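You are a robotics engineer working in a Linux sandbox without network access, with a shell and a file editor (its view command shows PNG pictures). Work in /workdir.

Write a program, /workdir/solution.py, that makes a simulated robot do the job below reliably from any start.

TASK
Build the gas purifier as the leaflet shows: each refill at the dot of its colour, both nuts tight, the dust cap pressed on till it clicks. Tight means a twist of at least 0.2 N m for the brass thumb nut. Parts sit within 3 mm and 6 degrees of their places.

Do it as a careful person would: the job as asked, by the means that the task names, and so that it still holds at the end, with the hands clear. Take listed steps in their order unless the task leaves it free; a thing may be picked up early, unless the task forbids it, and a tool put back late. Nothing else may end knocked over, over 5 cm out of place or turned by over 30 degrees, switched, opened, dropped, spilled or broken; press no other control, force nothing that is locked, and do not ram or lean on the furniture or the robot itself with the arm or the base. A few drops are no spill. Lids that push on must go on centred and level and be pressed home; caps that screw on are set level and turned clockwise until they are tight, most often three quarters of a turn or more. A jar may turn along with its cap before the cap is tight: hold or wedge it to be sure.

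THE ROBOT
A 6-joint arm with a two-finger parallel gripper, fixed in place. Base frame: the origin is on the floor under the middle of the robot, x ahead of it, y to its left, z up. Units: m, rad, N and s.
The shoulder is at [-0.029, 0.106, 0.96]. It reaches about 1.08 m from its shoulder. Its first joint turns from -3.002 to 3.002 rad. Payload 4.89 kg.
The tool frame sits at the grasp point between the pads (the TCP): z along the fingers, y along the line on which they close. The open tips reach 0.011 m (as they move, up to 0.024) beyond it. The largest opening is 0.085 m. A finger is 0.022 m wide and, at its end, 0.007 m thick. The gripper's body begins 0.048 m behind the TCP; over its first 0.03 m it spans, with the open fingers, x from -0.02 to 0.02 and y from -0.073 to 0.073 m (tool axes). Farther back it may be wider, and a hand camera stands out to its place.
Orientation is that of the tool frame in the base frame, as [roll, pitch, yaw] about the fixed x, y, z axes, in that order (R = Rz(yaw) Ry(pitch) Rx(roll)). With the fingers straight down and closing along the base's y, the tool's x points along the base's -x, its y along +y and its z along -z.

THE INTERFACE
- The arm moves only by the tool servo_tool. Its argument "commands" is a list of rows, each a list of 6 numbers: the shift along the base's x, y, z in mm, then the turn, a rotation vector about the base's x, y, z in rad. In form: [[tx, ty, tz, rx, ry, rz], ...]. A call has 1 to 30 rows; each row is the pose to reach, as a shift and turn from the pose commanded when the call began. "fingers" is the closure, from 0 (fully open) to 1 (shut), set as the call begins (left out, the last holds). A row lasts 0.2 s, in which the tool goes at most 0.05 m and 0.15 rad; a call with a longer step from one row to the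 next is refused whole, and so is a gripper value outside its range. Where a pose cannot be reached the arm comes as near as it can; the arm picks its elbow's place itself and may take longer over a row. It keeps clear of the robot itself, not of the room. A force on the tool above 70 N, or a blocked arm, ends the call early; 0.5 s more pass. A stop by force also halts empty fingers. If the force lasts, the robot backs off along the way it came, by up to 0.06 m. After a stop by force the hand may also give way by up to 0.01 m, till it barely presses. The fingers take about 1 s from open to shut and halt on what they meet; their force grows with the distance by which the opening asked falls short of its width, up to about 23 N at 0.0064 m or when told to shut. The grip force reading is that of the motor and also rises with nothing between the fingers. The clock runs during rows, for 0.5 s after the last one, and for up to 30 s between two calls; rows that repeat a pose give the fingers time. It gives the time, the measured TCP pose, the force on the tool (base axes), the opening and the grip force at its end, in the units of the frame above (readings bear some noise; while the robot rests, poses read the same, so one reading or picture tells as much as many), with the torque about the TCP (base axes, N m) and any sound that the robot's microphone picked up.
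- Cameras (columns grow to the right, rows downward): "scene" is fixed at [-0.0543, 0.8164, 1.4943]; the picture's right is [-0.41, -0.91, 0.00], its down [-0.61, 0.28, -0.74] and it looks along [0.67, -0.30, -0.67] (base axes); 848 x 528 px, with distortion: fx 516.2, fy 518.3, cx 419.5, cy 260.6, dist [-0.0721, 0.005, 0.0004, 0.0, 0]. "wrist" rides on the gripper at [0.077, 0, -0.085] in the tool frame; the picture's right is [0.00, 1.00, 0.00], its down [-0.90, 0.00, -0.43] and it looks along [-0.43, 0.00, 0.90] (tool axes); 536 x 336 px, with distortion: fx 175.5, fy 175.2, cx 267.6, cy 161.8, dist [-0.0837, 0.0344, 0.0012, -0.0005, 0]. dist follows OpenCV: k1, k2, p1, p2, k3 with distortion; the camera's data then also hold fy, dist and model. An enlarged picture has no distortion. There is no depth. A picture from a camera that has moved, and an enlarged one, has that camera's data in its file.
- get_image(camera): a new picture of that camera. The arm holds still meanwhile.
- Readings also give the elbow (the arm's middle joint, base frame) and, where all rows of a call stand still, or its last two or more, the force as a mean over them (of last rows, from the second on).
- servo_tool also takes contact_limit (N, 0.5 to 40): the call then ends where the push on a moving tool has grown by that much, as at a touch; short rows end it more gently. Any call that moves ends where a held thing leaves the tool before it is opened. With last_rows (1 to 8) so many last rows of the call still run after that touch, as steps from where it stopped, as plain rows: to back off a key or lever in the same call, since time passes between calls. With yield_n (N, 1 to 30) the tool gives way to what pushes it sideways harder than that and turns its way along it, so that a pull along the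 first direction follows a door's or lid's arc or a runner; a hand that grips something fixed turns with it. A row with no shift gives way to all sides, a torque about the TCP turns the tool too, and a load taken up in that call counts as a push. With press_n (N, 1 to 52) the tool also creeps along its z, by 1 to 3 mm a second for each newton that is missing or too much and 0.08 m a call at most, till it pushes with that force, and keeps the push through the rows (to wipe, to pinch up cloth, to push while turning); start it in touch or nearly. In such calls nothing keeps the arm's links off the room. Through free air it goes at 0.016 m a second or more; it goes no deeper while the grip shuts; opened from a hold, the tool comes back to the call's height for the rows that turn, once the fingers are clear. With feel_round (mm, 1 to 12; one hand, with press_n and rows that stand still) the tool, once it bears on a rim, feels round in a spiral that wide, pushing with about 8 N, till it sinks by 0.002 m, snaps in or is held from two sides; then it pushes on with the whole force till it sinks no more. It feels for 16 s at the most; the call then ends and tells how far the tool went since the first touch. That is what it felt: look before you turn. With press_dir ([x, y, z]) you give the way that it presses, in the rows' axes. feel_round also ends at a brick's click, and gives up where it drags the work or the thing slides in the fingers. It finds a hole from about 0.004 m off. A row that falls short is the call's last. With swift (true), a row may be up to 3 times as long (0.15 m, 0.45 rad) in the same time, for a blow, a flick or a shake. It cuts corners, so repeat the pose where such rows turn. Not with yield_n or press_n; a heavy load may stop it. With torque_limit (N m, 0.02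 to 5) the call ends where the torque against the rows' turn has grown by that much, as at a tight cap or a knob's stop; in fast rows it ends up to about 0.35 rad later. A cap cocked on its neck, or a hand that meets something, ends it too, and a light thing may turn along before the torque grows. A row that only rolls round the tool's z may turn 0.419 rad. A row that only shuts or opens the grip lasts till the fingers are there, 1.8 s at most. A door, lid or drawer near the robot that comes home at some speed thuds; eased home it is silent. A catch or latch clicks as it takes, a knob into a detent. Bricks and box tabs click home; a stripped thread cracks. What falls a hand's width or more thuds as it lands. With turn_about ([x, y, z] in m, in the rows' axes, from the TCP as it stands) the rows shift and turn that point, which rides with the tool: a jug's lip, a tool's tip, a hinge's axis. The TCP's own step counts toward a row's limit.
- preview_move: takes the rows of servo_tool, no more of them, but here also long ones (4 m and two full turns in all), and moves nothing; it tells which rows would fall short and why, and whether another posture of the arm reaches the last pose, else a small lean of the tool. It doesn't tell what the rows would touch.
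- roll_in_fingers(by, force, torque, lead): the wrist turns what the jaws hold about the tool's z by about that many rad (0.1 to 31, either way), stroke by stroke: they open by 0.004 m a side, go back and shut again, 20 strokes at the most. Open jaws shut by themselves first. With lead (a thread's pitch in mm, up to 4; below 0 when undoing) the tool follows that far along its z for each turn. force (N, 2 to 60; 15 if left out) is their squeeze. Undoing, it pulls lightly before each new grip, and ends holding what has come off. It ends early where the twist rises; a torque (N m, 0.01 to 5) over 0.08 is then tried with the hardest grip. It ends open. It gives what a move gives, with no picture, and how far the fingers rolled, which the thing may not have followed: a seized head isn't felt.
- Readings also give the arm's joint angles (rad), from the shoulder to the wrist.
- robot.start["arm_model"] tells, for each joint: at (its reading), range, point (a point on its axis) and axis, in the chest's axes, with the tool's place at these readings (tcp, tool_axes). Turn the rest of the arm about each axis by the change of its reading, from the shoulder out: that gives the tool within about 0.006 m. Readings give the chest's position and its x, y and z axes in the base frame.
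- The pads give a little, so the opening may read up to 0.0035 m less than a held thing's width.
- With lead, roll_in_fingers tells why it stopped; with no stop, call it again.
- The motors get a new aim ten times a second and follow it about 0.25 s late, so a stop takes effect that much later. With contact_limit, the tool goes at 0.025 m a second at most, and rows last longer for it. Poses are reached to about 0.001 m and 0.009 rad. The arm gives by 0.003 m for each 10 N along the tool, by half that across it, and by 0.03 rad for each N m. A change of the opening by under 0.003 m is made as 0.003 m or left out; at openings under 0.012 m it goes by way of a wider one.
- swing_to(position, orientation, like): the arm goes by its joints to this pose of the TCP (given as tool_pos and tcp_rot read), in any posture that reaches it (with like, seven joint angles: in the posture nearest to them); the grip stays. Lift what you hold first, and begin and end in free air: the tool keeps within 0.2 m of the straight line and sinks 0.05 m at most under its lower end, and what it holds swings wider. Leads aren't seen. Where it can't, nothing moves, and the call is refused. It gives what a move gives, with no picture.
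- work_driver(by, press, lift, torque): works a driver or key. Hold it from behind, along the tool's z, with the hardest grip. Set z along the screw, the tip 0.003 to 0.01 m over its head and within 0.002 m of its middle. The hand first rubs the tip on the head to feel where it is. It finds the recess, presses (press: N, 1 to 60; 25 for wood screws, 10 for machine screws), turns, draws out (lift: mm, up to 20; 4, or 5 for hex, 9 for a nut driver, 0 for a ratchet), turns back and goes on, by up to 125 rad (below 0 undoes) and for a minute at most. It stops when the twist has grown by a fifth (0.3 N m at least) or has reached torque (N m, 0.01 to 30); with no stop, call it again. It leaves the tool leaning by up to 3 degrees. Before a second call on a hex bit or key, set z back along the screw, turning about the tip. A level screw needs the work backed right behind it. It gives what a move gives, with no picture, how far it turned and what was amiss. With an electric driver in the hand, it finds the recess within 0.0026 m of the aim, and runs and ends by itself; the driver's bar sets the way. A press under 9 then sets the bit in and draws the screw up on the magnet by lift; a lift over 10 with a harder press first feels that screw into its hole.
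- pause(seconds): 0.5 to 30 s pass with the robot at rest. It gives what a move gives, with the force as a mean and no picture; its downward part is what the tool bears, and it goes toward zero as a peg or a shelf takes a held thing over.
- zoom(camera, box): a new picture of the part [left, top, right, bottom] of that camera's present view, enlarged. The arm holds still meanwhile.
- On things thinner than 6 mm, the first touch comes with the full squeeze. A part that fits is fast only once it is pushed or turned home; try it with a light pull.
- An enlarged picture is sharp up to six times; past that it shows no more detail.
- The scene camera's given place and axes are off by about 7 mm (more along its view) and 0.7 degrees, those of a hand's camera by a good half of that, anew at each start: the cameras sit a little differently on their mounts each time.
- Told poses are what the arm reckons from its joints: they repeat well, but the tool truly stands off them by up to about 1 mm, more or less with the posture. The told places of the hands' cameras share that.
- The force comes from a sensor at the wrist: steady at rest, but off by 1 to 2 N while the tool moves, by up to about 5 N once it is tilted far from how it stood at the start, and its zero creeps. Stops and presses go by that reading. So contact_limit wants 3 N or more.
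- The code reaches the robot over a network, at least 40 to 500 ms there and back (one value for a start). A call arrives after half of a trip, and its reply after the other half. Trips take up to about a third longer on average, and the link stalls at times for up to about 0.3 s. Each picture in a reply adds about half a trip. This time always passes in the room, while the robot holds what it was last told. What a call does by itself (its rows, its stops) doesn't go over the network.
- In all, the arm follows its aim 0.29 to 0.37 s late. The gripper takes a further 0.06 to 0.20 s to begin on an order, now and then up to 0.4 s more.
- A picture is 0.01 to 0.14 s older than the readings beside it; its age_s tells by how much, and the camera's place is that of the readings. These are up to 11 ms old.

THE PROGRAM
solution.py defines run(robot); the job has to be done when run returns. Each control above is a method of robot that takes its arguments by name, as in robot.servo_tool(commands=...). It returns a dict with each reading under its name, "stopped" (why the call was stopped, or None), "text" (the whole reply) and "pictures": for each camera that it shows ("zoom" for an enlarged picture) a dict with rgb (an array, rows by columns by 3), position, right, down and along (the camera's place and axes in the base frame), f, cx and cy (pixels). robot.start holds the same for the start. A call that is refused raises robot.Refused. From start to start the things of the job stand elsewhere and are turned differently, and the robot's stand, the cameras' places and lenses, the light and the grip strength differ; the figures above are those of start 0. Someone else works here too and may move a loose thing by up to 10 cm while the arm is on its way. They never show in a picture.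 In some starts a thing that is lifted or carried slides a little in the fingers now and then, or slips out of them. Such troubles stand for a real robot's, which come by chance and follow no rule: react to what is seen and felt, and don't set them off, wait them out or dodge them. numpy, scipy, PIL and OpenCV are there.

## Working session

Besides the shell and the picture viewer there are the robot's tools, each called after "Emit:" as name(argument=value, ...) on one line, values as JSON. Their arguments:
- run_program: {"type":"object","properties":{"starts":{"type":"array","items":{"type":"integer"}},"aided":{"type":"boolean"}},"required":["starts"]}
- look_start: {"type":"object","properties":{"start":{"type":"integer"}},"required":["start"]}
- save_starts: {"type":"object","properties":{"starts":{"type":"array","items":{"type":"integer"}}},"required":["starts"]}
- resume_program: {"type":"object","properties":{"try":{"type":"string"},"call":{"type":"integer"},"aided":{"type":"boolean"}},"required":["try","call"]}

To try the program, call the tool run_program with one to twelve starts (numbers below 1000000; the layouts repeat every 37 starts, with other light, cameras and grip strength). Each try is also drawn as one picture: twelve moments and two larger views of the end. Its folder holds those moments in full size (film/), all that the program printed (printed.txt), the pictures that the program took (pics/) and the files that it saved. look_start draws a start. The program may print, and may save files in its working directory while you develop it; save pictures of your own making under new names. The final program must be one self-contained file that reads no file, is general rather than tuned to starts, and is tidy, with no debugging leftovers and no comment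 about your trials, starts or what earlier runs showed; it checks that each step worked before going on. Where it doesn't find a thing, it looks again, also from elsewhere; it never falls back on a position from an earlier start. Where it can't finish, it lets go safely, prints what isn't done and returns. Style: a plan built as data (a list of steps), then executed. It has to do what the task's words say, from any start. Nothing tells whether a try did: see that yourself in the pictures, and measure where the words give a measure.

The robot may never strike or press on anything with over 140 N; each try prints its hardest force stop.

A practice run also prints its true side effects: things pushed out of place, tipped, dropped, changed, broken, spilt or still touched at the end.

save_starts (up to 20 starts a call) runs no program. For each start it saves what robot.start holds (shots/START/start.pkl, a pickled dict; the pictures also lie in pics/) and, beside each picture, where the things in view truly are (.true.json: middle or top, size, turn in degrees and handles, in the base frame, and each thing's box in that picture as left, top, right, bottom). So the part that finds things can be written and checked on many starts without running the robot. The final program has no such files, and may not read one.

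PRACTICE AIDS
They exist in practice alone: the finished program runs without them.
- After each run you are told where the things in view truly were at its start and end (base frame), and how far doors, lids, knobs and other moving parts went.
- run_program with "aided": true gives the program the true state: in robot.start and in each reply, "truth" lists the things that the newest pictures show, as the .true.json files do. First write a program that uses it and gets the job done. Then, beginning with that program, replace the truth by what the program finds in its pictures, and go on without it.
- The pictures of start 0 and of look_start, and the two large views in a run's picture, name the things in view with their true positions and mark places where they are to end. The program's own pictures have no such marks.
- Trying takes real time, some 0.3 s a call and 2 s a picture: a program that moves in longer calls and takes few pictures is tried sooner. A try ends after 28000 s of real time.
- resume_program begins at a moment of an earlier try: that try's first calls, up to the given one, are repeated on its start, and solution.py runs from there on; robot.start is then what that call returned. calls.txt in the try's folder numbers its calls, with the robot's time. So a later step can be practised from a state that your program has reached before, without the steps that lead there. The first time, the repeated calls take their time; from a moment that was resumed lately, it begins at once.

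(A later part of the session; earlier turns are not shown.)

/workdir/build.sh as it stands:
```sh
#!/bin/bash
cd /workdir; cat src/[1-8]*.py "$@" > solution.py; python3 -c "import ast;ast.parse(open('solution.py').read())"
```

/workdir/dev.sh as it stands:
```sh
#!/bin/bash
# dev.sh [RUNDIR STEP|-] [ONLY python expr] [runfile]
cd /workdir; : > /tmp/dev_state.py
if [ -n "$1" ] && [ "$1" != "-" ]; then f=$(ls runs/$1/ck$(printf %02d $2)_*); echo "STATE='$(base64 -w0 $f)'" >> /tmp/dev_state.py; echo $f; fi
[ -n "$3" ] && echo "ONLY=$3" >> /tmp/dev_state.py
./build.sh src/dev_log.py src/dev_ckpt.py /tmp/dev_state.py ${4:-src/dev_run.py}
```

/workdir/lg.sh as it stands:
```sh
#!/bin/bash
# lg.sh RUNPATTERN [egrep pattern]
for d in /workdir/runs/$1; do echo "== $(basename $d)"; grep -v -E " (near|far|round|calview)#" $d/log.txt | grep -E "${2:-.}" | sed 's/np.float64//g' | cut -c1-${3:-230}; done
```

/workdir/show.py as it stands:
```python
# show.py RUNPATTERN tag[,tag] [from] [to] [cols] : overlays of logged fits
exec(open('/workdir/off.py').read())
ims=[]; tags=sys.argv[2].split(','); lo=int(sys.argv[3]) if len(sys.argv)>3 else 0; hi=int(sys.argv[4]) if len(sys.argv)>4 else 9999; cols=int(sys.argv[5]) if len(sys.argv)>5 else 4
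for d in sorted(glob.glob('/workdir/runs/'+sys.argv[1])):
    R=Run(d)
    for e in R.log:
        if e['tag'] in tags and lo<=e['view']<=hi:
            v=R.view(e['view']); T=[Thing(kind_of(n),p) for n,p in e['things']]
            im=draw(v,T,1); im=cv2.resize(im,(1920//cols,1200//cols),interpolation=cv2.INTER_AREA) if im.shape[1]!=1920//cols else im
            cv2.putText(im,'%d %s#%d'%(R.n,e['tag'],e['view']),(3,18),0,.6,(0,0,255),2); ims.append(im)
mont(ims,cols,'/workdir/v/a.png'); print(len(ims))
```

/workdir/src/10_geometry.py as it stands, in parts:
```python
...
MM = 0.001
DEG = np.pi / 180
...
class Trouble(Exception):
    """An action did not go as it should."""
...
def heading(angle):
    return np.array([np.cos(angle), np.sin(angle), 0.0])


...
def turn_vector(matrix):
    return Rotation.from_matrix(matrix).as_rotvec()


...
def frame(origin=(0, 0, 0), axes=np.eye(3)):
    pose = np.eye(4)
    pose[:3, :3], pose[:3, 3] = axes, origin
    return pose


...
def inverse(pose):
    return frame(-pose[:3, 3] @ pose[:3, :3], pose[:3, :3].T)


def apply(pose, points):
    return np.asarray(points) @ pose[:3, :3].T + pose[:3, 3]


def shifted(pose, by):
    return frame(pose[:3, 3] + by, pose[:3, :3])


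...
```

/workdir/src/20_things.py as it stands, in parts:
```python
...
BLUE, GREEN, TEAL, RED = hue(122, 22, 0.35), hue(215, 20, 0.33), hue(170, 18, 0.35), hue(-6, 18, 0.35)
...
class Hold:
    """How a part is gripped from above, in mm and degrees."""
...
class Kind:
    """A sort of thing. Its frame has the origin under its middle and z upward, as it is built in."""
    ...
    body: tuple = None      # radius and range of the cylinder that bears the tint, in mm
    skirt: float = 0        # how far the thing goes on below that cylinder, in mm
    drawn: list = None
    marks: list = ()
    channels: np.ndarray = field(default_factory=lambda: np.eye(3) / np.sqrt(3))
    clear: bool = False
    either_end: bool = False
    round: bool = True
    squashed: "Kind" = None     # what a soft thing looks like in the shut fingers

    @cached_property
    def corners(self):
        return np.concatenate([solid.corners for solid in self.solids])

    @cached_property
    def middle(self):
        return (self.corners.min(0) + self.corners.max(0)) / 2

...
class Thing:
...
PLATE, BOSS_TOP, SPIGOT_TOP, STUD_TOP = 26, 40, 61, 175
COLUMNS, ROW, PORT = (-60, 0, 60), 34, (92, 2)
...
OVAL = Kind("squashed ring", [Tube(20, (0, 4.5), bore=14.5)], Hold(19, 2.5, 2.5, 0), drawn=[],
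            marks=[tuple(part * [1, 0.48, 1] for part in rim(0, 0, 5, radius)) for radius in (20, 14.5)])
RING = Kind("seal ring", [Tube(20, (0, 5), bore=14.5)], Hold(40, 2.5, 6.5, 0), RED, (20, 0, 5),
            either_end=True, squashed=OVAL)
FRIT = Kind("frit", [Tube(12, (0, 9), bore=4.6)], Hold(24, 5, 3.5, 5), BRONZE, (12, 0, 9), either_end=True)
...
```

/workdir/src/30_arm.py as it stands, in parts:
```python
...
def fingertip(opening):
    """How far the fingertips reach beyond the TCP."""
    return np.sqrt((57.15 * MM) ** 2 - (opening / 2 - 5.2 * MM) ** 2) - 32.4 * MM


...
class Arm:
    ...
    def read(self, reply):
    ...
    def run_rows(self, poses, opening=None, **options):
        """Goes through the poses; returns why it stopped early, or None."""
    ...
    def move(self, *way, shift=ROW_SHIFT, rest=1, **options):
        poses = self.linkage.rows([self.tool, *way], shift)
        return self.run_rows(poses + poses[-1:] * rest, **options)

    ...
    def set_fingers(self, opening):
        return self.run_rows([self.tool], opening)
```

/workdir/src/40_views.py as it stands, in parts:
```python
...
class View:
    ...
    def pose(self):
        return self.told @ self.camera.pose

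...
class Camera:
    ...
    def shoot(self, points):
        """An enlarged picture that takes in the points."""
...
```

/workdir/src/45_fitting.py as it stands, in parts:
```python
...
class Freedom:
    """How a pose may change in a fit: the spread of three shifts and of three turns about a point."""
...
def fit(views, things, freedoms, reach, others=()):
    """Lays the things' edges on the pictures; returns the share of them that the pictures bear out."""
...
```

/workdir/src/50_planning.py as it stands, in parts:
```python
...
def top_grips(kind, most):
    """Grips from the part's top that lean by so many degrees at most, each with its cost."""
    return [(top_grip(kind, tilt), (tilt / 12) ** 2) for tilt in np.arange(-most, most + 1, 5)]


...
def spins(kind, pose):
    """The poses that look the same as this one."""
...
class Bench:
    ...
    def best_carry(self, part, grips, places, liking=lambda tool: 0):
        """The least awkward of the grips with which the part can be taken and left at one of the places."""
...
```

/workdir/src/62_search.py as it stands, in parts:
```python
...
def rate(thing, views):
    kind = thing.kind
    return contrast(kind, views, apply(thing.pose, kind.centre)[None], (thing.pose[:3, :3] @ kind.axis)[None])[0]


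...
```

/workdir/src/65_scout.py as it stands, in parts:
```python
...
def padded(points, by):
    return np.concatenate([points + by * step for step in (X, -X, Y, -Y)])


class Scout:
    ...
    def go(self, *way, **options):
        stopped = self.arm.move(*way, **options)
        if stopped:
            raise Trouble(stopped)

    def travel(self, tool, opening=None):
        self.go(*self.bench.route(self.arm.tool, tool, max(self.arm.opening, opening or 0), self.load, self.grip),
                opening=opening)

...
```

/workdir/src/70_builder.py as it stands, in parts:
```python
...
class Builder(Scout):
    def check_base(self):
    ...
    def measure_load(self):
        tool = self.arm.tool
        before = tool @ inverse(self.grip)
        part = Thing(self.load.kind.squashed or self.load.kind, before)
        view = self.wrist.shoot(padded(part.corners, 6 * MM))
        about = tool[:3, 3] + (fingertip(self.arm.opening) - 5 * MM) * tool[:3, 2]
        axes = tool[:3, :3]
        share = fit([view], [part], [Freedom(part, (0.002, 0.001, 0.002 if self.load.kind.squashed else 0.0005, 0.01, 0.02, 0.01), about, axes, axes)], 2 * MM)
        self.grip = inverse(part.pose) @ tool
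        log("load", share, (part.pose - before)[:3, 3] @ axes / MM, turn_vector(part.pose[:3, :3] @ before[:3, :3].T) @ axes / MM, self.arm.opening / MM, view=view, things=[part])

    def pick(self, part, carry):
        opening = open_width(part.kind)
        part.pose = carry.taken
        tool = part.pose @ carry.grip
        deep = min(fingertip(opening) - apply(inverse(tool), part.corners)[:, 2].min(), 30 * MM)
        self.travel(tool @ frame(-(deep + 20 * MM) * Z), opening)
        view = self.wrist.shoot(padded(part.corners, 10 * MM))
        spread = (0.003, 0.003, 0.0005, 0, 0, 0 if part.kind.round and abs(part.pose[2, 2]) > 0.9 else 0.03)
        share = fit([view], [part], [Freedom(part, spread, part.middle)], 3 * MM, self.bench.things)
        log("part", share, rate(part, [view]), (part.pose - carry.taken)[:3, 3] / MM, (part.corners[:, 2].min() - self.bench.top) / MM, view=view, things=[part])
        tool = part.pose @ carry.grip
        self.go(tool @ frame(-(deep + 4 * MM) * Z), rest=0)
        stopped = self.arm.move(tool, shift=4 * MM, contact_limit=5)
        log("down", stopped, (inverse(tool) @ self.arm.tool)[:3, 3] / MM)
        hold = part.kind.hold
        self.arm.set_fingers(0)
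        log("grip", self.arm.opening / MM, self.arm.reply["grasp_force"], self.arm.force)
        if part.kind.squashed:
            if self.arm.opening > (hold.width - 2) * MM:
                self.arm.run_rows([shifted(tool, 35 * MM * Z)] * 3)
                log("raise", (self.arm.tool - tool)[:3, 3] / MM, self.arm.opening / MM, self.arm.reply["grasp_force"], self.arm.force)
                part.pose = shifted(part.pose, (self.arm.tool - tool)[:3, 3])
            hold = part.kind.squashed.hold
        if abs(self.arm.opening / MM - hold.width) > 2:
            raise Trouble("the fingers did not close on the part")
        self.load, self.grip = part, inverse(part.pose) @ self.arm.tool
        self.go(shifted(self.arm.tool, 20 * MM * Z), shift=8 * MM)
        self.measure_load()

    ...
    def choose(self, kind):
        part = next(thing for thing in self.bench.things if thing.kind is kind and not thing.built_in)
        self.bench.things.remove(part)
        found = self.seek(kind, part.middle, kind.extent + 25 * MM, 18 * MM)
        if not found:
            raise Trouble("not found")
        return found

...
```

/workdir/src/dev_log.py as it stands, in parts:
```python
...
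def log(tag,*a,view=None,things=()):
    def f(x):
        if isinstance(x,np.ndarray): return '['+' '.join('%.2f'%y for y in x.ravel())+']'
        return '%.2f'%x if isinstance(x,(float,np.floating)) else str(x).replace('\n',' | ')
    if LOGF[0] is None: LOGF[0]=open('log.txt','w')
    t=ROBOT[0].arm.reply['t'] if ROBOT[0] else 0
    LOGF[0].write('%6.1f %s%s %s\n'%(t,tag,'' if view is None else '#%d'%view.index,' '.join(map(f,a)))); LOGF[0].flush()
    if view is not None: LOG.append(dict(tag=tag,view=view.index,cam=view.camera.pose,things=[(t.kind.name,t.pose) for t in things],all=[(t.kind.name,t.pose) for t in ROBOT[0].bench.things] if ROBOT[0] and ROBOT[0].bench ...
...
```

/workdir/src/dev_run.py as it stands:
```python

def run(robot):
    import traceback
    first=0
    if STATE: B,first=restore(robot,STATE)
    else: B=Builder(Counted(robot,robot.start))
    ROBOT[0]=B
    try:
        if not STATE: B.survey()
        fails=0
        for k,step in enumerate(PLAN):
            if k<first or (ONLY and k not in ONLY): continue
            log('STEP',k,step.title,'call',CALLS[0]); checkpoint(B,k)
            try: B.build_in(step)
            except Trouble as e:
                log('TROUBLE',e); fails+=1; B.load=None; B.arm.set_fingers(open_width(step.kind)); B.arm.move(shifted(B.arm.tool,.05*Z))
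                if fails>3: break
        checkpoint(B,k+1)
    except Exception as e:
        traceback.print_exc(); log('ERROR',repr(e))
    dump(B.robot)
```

```bash
cd /workdir && timeout 200 python3 show.py '030_*' lift,load,free 0 99 6; ./lg.sh '030_*' 'firm|light|lift|over|round |load|insert|wiggle|TROUBLE|STEP' 150; ls v start0/pics
```

```text
33
== 030_start0
  46.9 STEP 0
  94.4 firm [-0.74 -0.76 0.10] 39.40 10.50 [1.10 -0.20 0.80] 
  97.4 light 38.90 39.40 0.10
 100.3 light 38.60 39.40 0.10
 102.7 light 38.30 38.60 1.40
 104.8 lift#25 False 0.00 1.00 38.60 0.00 
 111.3 light 38.30 38.60 0.30
 113.5 lift#26 True 0.75 -0.04 38.60 0.80 
 123.8 over#29 [344.36 -145.26 58.20] 38.60 0.80 [0.40 0.30 0.30] 
 128.0 round [344.56 -146.26 35.00] 38.60 16.40 [0.70 0.20 0.10] 
 128.0 load#30 0.70 [-2.27 1.13 1.85] [0.08 -0.22 0.00]
 131.4 insert stopped in row 7:  1.65 [0.16 -0.08 9.18]
 134.6 wiggle [-1.15 0.26 1.69] [2.00 -0.10 1.80]
 135.7 insert None 1.65 [-0.11 0.33 1.89]
 137.9 STEP 1
 154.4 firm [0.57 0.27 0.60] 39.80 13.10 [0.20 1.00 0.80] 
 156.8 light 39.30 39.80 0.00
 159.3 light 39.00 39.80 1.20
 161.4 lift#36 False 0.12 1.00 39.40 1.70 
 167.7 light 39.00 39.40 0.70
 169.8 lift#37 True 0.57 0.11 39.40 0.70 
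 179.5 over#40 [237.57 -69.33 56.60] 39.40 0.70 [0.80 0.20 0.70] 
 183.5 round [238.37 -68.63 34.70] 39.40 20.10 [1.20 0.20 0.60] 
 183.5 load#41 0.72 [-1.38 1.00 1.87] [0.28 -0.46 -0.00]
 186.9 insert stopped in row 7:  2.42 [-0.40 0.44 9.80]
 190.1 wiggle [-0.32 0.59 5.32] [2.30 -1.60 1.70]
 191.2 insert None 2.42 [-0.55 0.24 4.00]
 193.8 STEP 2
 211.2 firm [-0.10 -0.25 -0.70] 38.60 11.00 [0.70 0.60 0.90] 
 214.3 light 38.10 38.20 1.20
 216.4 lift#47 True 0.53 0.00 38.20 0.10 
 223.5 over#50 [281.50 -159.45 56.70] 38.20 0.60 [0.60 0.90 0.50] 
 227.9 round [282.00 -159.65 33.90] 38.60 17.30 [0.40 0.50 0.40] 
 227.9 load#51 0.65 [-0.60 0.80 2.78] [-0.26 -0.36 0.00]
 231.7 insert None 1.91 [0.15 -0.07 2.56]
== 030_start1
  51.4 STEP 0
  97.6 firm [0.42 -0.34 0.11] 38.80 10.20 [-0.10 -0.20 0.20] 
 100.8 light 38.30 38.40 1.10
 103.0 lift#25 True 0.58 0.08 38.40 1.00 
 111.8 over#28 [293.32 -261.14 57.71] 38.40 1.10 [-0.30 0.30 -0.40] 
 116.1 round [293.42 -261.44 35.41] 38.40 20.40 [0.50 -0.40 0.10] 
 116.1 load#29 0.78 [0.10 0.72 2.51] [-0.21 -1.17 -0.00]
 120.1 insert None 1.38 [-0.01 0.31 1.99]
 122.5 STEP 1
 136.6 firm [-0.02 0.25 -0.09] 39.50 12.30 [-0.40 0.10 0.50] 
 139.2 light 39.00 39.50 1.30
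 141.4 lift#35 False -0.26 1.00 38.80 0.00 
 148.1 light 39.00 39.50 0.80
 150.3 lift#36 True 0.32 0.20 39.10 0.00 
 158.6 over#39 [268.68 -154.65 57.21] 38.80 0.10 [-1.10 -0.40 -0.10] 
 162.7 round [269.18 -154.85 34.91] 32.90 0.00 [-0.50 0.10 0.10] 
 165.3 STEP 2
 180.6 firm [0.60 -0.07 0.01] 39.50 12.40 [-0.10 -0.30 0.10] 
 183.9 light 39.00 39.50 0.60
 186.1 lift#45 False 0.18 0.33 39.10 1.30 
 187.8 TROUBLE not lifted
== 030_start2
  50.6 STEP 0
  97.0 firm [0.70 -0.53 -0.56] 39.60 20.20 [0.00 -0.30 0.60] 
  99.6 light 39.10 39.60 0.10
 102.3 light 38.80 39.60 2.80
 104.8 light 39.10 39.60 0.40
 107.0 lift#25 True 0.67 0.04 39.60 1.10 
 114.6 over#28 [253.70 -86.43 57.24] 39.60 0.50 [0.70 0.40 0.70] 
 119.1 round [253.50 -87.23 34.84] 39.60 35.80 [0.30 -0.30 0.70] 
 119.1 load#29 0.65 [-0.76 -0.68 2.04] [-0.39 0.32 0.00]
 122.8 insert stopped in row 7:  2.43 [-0.07 -0.11 9.80]
 125.9 wiggle [-0.15 0.10 8.59] [0.70 2.80 1.40]
 127.3 insert stopped in row 4:  2.43 [-0.38 0.14 5.79]
 129.7 STEP 1
 145.3 firm [-0.38 -0.32 0.24] 38.90 15.40 [0.60 0.00 0.20] 
 147.8 light 38.40 38.90 0.00
 150.6 light 38.10 38.40 1.60
 152.7 lift#35 False -0.19 1.00 37.90 0.20 
 159.2 light 38.10 38.40 2.10
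 161.8 light 38.40 38.40 0.40
 164.0 lift#36 True 0.61 -0.10 38.40 0.40 
 171.4 over#39 [331.62 -194.42 57.94] 38.40 0.20 [0.60 -0.60 0.30] 
 176.5 round [331.02 -194.32 35.04] 38.40 23.00 [1.10 -0.80 0.20] 
 176.5 load#40 0.71 [-0.96 0.42 0.89] [0.00 -1.88 -0.00]
 180.7 insert None 2.66 [-0.33 -0.10 3.91]
 183.3 STEP 2
 197.9 firm [0.49 -0.48 -0.06] 39.60 18.90 [0.80 -0.70 0.40] 
 200.7 light 39.10 39.60 0.10
 203.2 light 38.80 39.60 3.40
 205.7 light 39.10 39.60 0.80
 207.9 lift#46 True 0.47 0.13 39.60 0.70 
 213.5 over#49 [250.89 -142.88 57.74] 39.60 0.60 [0.50 -0.40 1.20] 
 217.9 round [251.49 -142.68 34.84] 39.60 35.90 [0.80 -0.20 0.70] 
 217.9 load#50 0.73 [-0.25 -0.46 1.86] [-0.05 -2.07 -0.00]
 222.1 insert None 2.10 [-0.35 -0.10 4.04]
== 030_start4
  57.1 STEP 0
 104.7 firm [0.85 -0.08 0.23] 39.90 12.60 [0.10 -0.30 -0.20] 
 107.6 light 39.40 39.90 1.30
 109.9 lift#25 False 0.18 0.70 39.50 1.20 
 111.7 TROUBLE not lifted
 114.3 STEP 1
 129.9 firm [0.11 0.47 0.83] 39.90 12.30 [0.50 -0.10 0.00] 
 132.7 light 39.40 39.90 0.90
 135.0 lift#30 False 0.32 0.44 39.50 1.10 
 136.6 TROUBLE not lifted
 139.2 STEP 2
 154.6 firm [0.21 0.30 -0.47] 39.90 12.40 [1.30 -0.10 -0.20] 
 158.0 light 39.40 39.90 0.10
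 160.8 light 39.10 39.90 2.00
 163.5 light 39.40 39.90 0.10
 166.2 light 39.10 39.90 2.70
 168.9 light 39.40 39.90 0.30
 171.2 lift#35 True 0.70 -0.04 39.90 0.50 
 181.8 over#38 [328.11 -127.00 56.63] 39.90 0.70 [0.60 -0.20 0.10] 
 187.2 round [327.61 -128.10 34.33] 39.90 23.00 [0.10 -0.90 -0.30] 
 187.2 load#39 0.54 [-1.41 1.20 0.57] [0.05 -3.89 0.00]
 191.0 insert stopped in row 6:  3.87 [0.41 -0.29 10.82]
 194.4 wiggle [1.05 -0.89 6.11] [2.60 -0.90 2.10]
 195.7 insert stopped in row 2:  3.87 [1.10 -0.91 5.91]
start0/pics:
000_scene.json
000_scene.png
000_wrist.json
000_wrist.png

v:
a.png
b.png
cal.pkl
m0.png
m12.png
m16.png
m4.png
m8.png
o1.txt
o2.txt
r0.png
r12.png
r24.png
r36.png
spread.py
t2.py
t3.py
t4.py
t5.py
t6.py
t7.py
t8.py
x.pkl
```

View /workdir/start0/pics/000_scene.png

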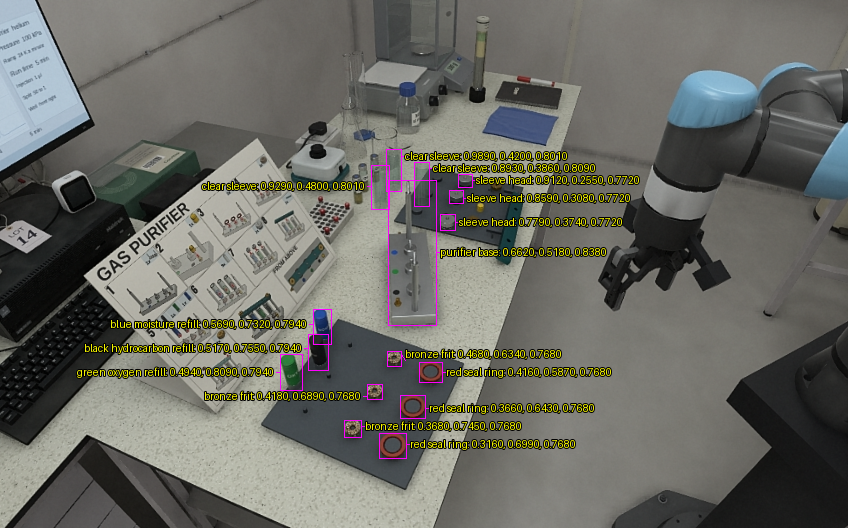

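View /workdir/v/a.png

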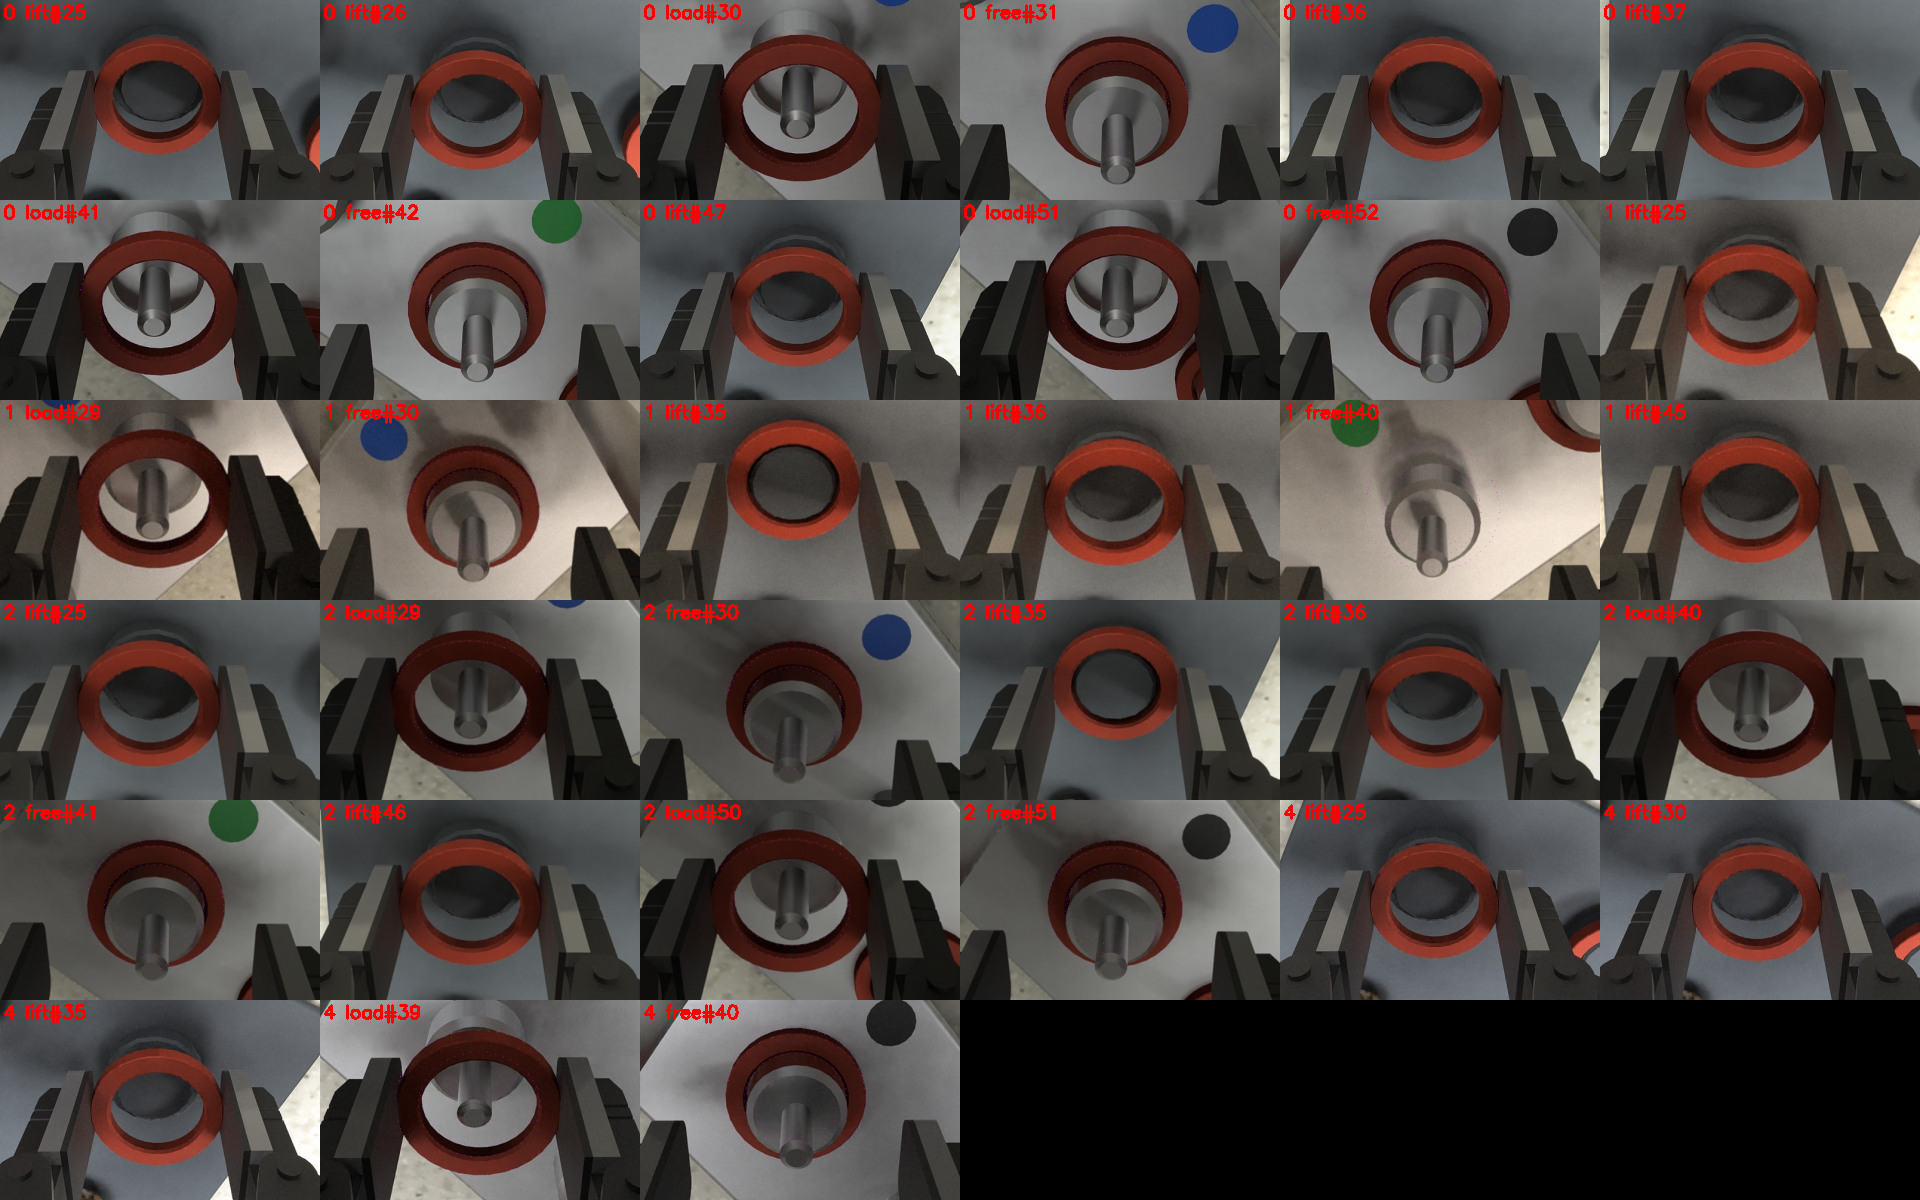

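```bash
cd /workdir && python3 - <<'E'
import re
s=open('src/20_things.py').read()
s=s.replace('''    squashed: "Kind" = None     # what a soft thing looks like in the shut fingers\n''','''    soft: bool = False\n''')
s=re.sub(r'OVAL = Kind.*?\n.*?\n','',s,count=1)
s=s.replace('''Hold(40, 2.5, 6.5, 0), RED, (20, 0, 5),
            either_end=True, squashed=OVAL)''','''Hold(40, 2.5, 7.5, 0), RED, (20, 0, 5),
            either_end=True, soft=True)''')
open('src/20_things.py','w').write(s)
s=open('src/70_builder.py').read()
s=s.replace("self.load.kind.squashed or self.load.kind","self.load.kind").replace("0.002 if self.load.kind.squashed else 0.0005","0.0005")
a=s.index("        if part.kind.squashed:"); b=s.index("        if abs(self.arm.opening / MM - hold.width)")
s=s[:a]+s[b:]
open('src/70_builder.py','w').write(s)
E
cat > src/dev_x.py <<'E'
def ring(B,x):
    A=B.arm; part=B.choose(RING); seat=frame(np.array([x,ROW,PLATE])*MM)
    places=[shifted(p,.008*Z) for p in spins(RING,B.base.pose@seat) if p[2,2]>0]
    c=B.bench.best_carry(part,top_grips(RING,0),places,lambda tool: 1.5*(1+tool[:3,0]@B.base.pose[:3,1]))
    if not c: raise Trouble('no grip')
    seat=inverse(B.base.pose)@shifted(c.left,-.008*Z); part.pose=c.taken; tool=part.pose@c.grip
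    B.travel(tool@frame(-.025*Z),.05); v=B.wrist.shoot(padded(part.corners,.01))
    part.pose[2,3]=B.bench.top+.0152
    fit([v],[part],[Freedom(part,(.003,.003,.0002,0,0,0),part.middle)],.003,B.bench.things)
    tool=part.pose@c.grip
    def st(tag,pic=True): log(tag,(A.tool-tool)[:3,3]/MM,A.opening/MM,A.reply['grasp_force'],A.force,'LEFT'*('left the' in str(A.reply['stopped'])),view=B.wrist.shoot(padded(apply(A.tool@inverse(c.grip),RING.corners),.01)) if pic else None)
    def squeeze():
        fs=[A.reply['grasp_force']]
        for _ in range(2): A.read(B.robot.pause(seconds=.5)); fs.append(A.reply['grasp_force'])
        return np.array(fs)
    def slide():
        P=A.tool@inverse(B.grip); v=B.wrist.shoot(padded(apply(P,RING.corners),.015))
        ss=np.arange(-2,14,.5); r=[rate(Thing(RING,shifted(P,-s*MM*Z)),[v]) for s in ss]
        top=np.array(r)>max(r)-.03
        return ss[top].mean(),max(r),v
    w=None; held=False; lifts=0
    while not held:
        B.go(tool@frame(-.012*Z),rest=0); A.move(tool,shift=.004,contact_limit=5)
        if w is None: A.set_fingers(.035); st('firm',0); w=A.opening-.0006
        for _ in range(6):
            A.set_fingers(.044); A.run_rows([A.tool]*2,w); fs=squeeze(); f=fs.mean(); log('light',w/MM,A.opening/MM,fs)
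            if .4<=f<=1.6: break
            w+=.0002 if f>1.6 else -.0002
        B.grip=inverse(part.pose)@A.tool
        A.move(shifted(A.tool,.012*Z),shift=.002); s,r,v=slide(); fs=squeeze(); held=s<3.6 and fs.mean()>.25
        log('lift',held,s,r,A.opening/MM,fs,'LEFT'*('left the' in str(A.reply['stopped'])),view=v)
        lifts+=1
        if not held:
            A.move(shifted(tool,(min(s,12)+1)*MM*Z),shift=.003,contact_limit=4); A.set_fingers(.05)
            if lifts>6: raise Trouble('not lifted')
    B.load=part
    def at(h): return shifted(B.base.pose@seat,(h-PLATE)*MM*Z)@B.grip
    def off(): return (inverse(B.base.pose@frame(seat[:3,3]))@A.tool@inverse(B.grip))[:3,3]/MM
    B.travel(at(190)); B.check_base(); B.go(at(SPIGOT_TOP+12)); B.check_base(); s,r,v=slide(); log('over',s,r,A.opening/MM,squeeze(),view=v)
    if r<.5: raise Trouble('lost')
    A.move(at(SPIGOT_TOP-10),shift=.003,contact_limit=5); A.set_fingers(.033); st('round',0)
    if A.opening>.037:
        s,r,v=slide(); B.grip=frame(s*MM*Z*np.sign(seat[2,2]))@B.grip
        T=Thing(RING,A.tool@inverse(B.grip)); ax=A.tool[:3,:3]; b=T.pose
        sh=fit([v],[T],[Freedom(T,(.0003,.001,.002,.05,.1,0),T.middle,ax,ax)],.002); B.grip=inverse(T.pose)@A.tool
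        log('load',s,sh,(T.pose-b)[:3,3]@ax/MM,turn_vector(T.pose[:3,:3]@b[:3,:3].T)@ax/DEG,view=v,things=[T])
        tip=(fingertip(.04)+(inverse(T.pose)@A.tool)[2,3]*-1)/MM; low=at(PLATE+max(tip,0)+1)
        B.go(at(BOSS_TOP+4),shift=.004)
        s=A.move(low,shift=.002,contact_limit=3); log('insert',s and s[:18],tip,off())
        if off()[2]>9:
            here=at(off()[2]+PLATE)
            A.run_rows([shifted(here,.001*heading(k*np.pi/4)) for k in range(10)]+[here]*2,press_n=3); log('wiggle',off(),A.force)
            s=A.move(low,shift=.002,contact_limit=3); log('insert',s and s[:18],tip,off())
    A.set_fingers(.05); B.load=None; part.built_in=True; part.pose=B.base.pose@seat
    over=frame(part.pose[:3,3]+(fingertip(.031)+.005)*Z,(part.pose@c.grip)[:3,:3])
    B.go(shifted(over,.012*Z)); A.set_fingers(.031); s=A.move(shifted(over,-.003*Z),shift=.002,contact_limit=4); log('touch',s and s[:18],(A.tool-over)[:3,3]/MM,A.force)
    B.go(shifted(over,.03*Z)); log('free',view=B.wrist.shoot(padded(part.corners,.012)),things=[part])
_bi=Builder.build_in
Builder.build_in=lambda B,step: ring(B,step.seat[0]) if step.kind is RING else _bi(B,step)
E
cat src/dev_x.py src/dev_run.py > /tmp/x.py; ./dev.sh - - "" /tmp/x.py
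```

```text
(no output)
```

Emit:
run_program(starts=[0,1,2,5], aided=true)

```text
start 0: the program ran to its end; ended at 852 s after 610 calls; force stops 0; side effects: none; picture: runs/031_start0/film.png
truly, at the start (base frame, m): purifier base middle [0.662, 0.518, 0.838], turned 160.0 degrees; red seal ring middle [0.316, 0.699, 0.768], turned -48.0 degrees; bronze frit middle [0.368, 0.745, 0.768], turned -48.0 degrees; blue moisture refill middle [0.569, 0.732, 0.794], turned -38.0 degrees; clear sleeve middle [0.893, 0.386, 0.809], turned 33.0 degrees; sleeve head middle [0.779, 0.374, 0.772], turned 81.0 degrees; red seal ring middle [0.366, 0.643, 0.768], turned -48.0 degrees; bronze frit middle [0.418, 0.689, 0.768], turned -48.0 degrees; green oxygen refill middle [0.494, 0.809, 0.794], turned -31.0 degrees; clear sleeve middle [0.989, 0.42, 0.801], turned 163.0 degrees; sleeve head middle [0.859, 0.308, 0.772], turned -45.0 degrees; red seal ring middle [0.416, 0.587, 0.768], turned -48.0 degrees; bronze frit middle [0.468, 0.634, 0.768], turned -48.0 degrees; black hydrocarbon refill middle [0.517, 0.755, 0.794], turned 144.0 degrees; clear sleeve middle [0.929, 0.48, 0.801], turned -27.0 degrees; sleeve head middle [0.912, 0.255, 0.772], turned -45.0 degrees
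truly, at the end (base frame, m): purifier base middle [0.662, 0.518, 0.838], turned 160.0 degrees; red seal ring middle [0.654, 0.517, 0.787], turned 166.0 degrees; blue moisture refill middle [0.71, 0.497, 0.836], turned 131.0 degrees; clear sleeve middle [0.893, 0.386, 0.809], turned 33.0 degrees; sleeve head middle [0.779, 0.374, 0.772], turned 81.0 degrees; red seal ring middle [0.367, 0.643, 0.768], turned -45.0 degrees; bronze frit middle [0.599, 0.539, 0.795], turned -169.0 degrees; green oxygen refill middle [0.655, 0.518, 0.836], turned 179.0 degrees; clear sleeve middle [0.989, 0.42, 0.801], turned 163.0 degrees; sleeve head middle [0.859, 0.308, 0.772], turned -45.0 degrees; red seal ring middle [0.598, 0.539, 0.779], turned -161.0 degrees; bronze frit middle [0.655, 0.517, 0.795], turned 168.0 degrees; black hydrocarbon refill middle [0.517, 0.754, 0.794], turned 142.0 degrees; clear sleeve middle [0.929, 0.48, 0.801], turned -27.0 degrees; sleeve head middle [0.912, 0.255, 0.772], turned -45.0 degrees; teal clamp bar middle [0.712, 0.241, 0.765], turned -40.0 degrees

start 1: the program ran to its end; ended at 1022 s after 760 calls; force stops 0; side effects: none; picture: runs/031_start1/film.png
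truly, at the start (base frame, m): purifier base middle [0.61, 0.444, 0.838], turned 62.0 degrees; red seal ring middle [0.29, 0.66, 0.768], turned -46.0 degrees; bronze frit middle [0.34, 0.709, 0.768], turned -46.0 degrees; blue moisture refill middle [0.527, 0.649, 0.794], turned 17.0 degrees; clear sleeve middle [0.781, 0.565, 0.801], turned -138.0 degrees; sleeve head middle [0.771, 0.325, 0.772], turned -45.0 degrees; red seal ring middle [0.342, 0.606, 0.768], turned -46.0 degrees; bronze frit middle [0.393, 0.655, 0.768], turned -46.0 degrees; green oxygen refill middle [0.463, 0.77, 0.794], turned 170.0 degrees; clear sleeve middle [0.964, 0.375, 0.801], turned -93.0 degrees; sleeve head middle [0.824, 0.272, 0.772], turned -45.0 degrees; red seal ring middle [0.395, 0.552, 0.768], turned -46.0 degrees; bronze frit middle [0.445, 0.601, 0.768], turned -46.0 degrees; black hydrocarbon refill middle [0.48, 0.711, 0.794], turned -70.0 degrees; clear sleeve middle [0.919, 0.302, 0.809], turned 71.0 degrees; sleeve head middle [0.877, 0.219, 0.772], turned -45.0 degrees
truly, at the end (base frame, m): purifier base middle [0.61, 0.444, 0.838], turned 62.0 degrees; red seal ring middle [0.291, 0.66, 0.768], turned -45.0 degrees; bronze frit middle [0.61, 0.451, 0.795], turned 33.0 degrees; blue moisture refill middle [0.582, 0.398, 0.836], turned 68.0 degrees; clear sleeve middle [0.611, 0.451, 0.833], turned -26.0 degrees; sleeve head middle [0.771, 0.325, 0.772], turned -45.0 degrees; red seal ring middle [0.343, 0.605, 0.768], turned -50.0 degrees; bronze frit middle [0.582, 0.399, 0.795], turned 1.0 degrees; green oxygen refill middle [0.611, 0.451, 0.836], turned -169.0 degrees; clear sleeve middle [0.967, 0.377, 0.801], turned -93.0 degrees; sleeve head middle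 [0.824, 0.272, 0.772], turned -45.0 degrees; red seal ring middle [0.611, 0.451, 0.779], turned 40.0 degrees; bronze frit middle [0.639, 0.504, 0.795], turned 83.0 degrees; black hydrocarbon refill middle [0.64, 0.504, 0.836], turned -38.0 degrees; clear sleeve middle [0.924, 0.381, 0.768], turned -152.0 degrees; sleeve head middle [0.877, 0.219, 0.772], turned -45.0 degrees

start 2: the program ran to its end; ended at 883 s after 660 calls; force stops 0; side effects: none; picture: runs/031_start2/film.png
truly, at the start (base frame, m): purifier base middle [0.656, 0.51, 0.838], turned -65.0 degrees; red seal ring middle [0.331, 0.699, 0.768], turned -45.0 degrees; bronze frit middle [0.38, 0.749, 0.768], turned -45.0 degrees; blue moisture refill middle [0.55, 0.706, 0.794], turned -45.0 degrees; clear sleeve middle [0.98, 0.431, 0.801], turned -121.0 degrees; sleeve head middle [0.802, 0.398, 0.772], turned -118.0 degrees; red seal ring middle [0.384, 0.646, 0.768], turned -45.0 degrees; bronze frit middle [0.433, 0.695, 0.768], turned -45.0 degrees; green oxygen refill middle [0.468, 0.822, 0.794], turned -36.0 degrees; clear sleeve middle [0.806, 0.541, 0.801], turned 76.0 degrees; sleeve head middle [0.859, 0.308, 0.772], turned -45.0 degrees; red seal ring middle [0.437, 0.593, 0.768], turned -45.0 degrees; bronze frit middle [0.486, 0.642, 0.768], turned -45.0 degrees; black hydrocarbon refill middle [0.509, 0.778, 0.794], turned 168.0 degrees; clear sleeve middle [0.936, 0.32, 0.809], turned -101.0 degrees; sleeve head middle [0.912, 0.255, 0.772], turned -45.0 degrees
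truly, at the end (base frame, m): purifier base middle [0.656, 0.51, 0.838], turned -65.0 degrees; red seal ring middle [0.663, 0.505, 0.787], turned -51.0 degrees; bronze frit middle [0.637, 0.56, 0.795], turned -33.0 degrees; blue moisture refill middle [0.637, 0.559, 0.836], turned -21.0 degrees; clear sleeve middle [0.98, 0.431, 0.801], turned -121.0 degrees; sleeve head middle [0.802, 0.398, 0.772], turned -118.0 degrees; red seal ring middle [0.385, 0.646, 0.768], turned -49.0 degrees; bronze frit middle [0.663, 0.504, 0.795], turned -70.0 degrees; green oxygen refill middle [0.662, 0.505, 0.836], turned -61.0 degrees; clear sleeve middle [0.637, 0.559, 0.828], turned 111.0 degrees; sleeve head middle [0.859, 0.308, 0.772], turned -45.0 degrees; red seal ring middle [0.437, 0.593, 0.768], turned -47.0 degrees; bronze frit middle [0.688, 0.45, 0.795], turned -30.0 degrees; black hydrocarbon refill middle [0.687, 0.451, 0.836], turned 34.0 degrees; clear sleeve middle [0.936, 0.32, 0.809], turned -101.0 degrees; sleeve head middle [0.912, 0.255, 0.772], turned -45.0 degrees

start 5: the program ran to its end; ended at 1091 s after 758 calls; force stops 0; side effects: none; picture: runs/031_start5/film.png
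truly, at the start (base frame, m): purifier base middle [0.472, 0.536, 0.838], turned -24.0 degrees; red seal ring middle [0.148, 0.735, 0.768], turned -45.0 degrees; bronze frit middle [0.198, 0.785, 0.768], turned -45.0 degrees; blue moisture refill middle [0.388, 0.713, 0.794], turned 122.0 degrees; clear sleeve middle [0.624, 0.624, 0.801], turned 1.0 degrees; sleeve head middle [0.629, 0.396, 0.772], turned -45.0 degrees; red seal ring middle [0.202, 0.682, 0.768], turned -45.0 degrees; bronze frit middle [0.251, 0.732, 0.768], turned -45.0 degrees; green oxygen refill middle [0.298, 0.878, 0.794], turned 31.0 degrees; clear sleeve middle [0.759, 0.425, 0.809], turned -22.0 degrees; sleeve head middle [0.682, 0.343, 0.772], turned -45.0 degrees; red seal ring middle [0.255, 0.629, 0.768], turned -45.0 degrees; bronze frit middle [0.304, 0.679, 0.768], turned -45.0 degrees; black hydrocarbon refill middle [0.339, 0.808, 0.794], turned 15.0 degrees; clear sleeve middle [0.656, 0.552, 0.801], turned -46.0 degrees; sleeve head middle [0.735, 0.29, 0.772], turned -45.0 degrees
truly, at the end (base frame, m): purifier base middle [0.472, 0.536, 0.838], turned -24.0 degrees; red seal ring middle [0.148, 0.734, 0.769], turned -45.0 degrees; bronze frit middle [0.48, 0.535, 0.795], turned -29.0 degrees; blue moisture refill middle [0.425, 0.559, 0.836], turned 76.0 degrees; clear sleeve middle [0.535, 0.511, 0.828], turned -24.0 degrees; sleeve head middle [0.425, 0.559, 0.886], turned -28.0 degrees; red seal ring middle [0.201, 0.682, 0.768], turned -40.0 degrees; bronze frit middle [0.425, 0.559, 0.795], turned -27.0 degrees; green oxygen refill middle [0.48, 0.535, 0.836], turned -22.0 degrees; clear sleeve middle [0.425, 0.559, 0.828], turned -27.0 degrees; sleeve head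 middle [0.48, 0.535, 0.886], turned -7.0 degrees; red seal ring middle [0.254, 0.627, 0.769], turned -45.0 degrees; bronze frit middle [0.535, 0.511, 0.795], turned -32.0 degrees; black hydrocarbon refill middle [0.535, 0.511, 0.836], turned 41.0 degrees; clear sleeve middle [0.48, 0.535, 0.828], turned 33.0 degrees; sleeve head middle [0.535, 0.51, 0.886], turned -39.0 degrees
```

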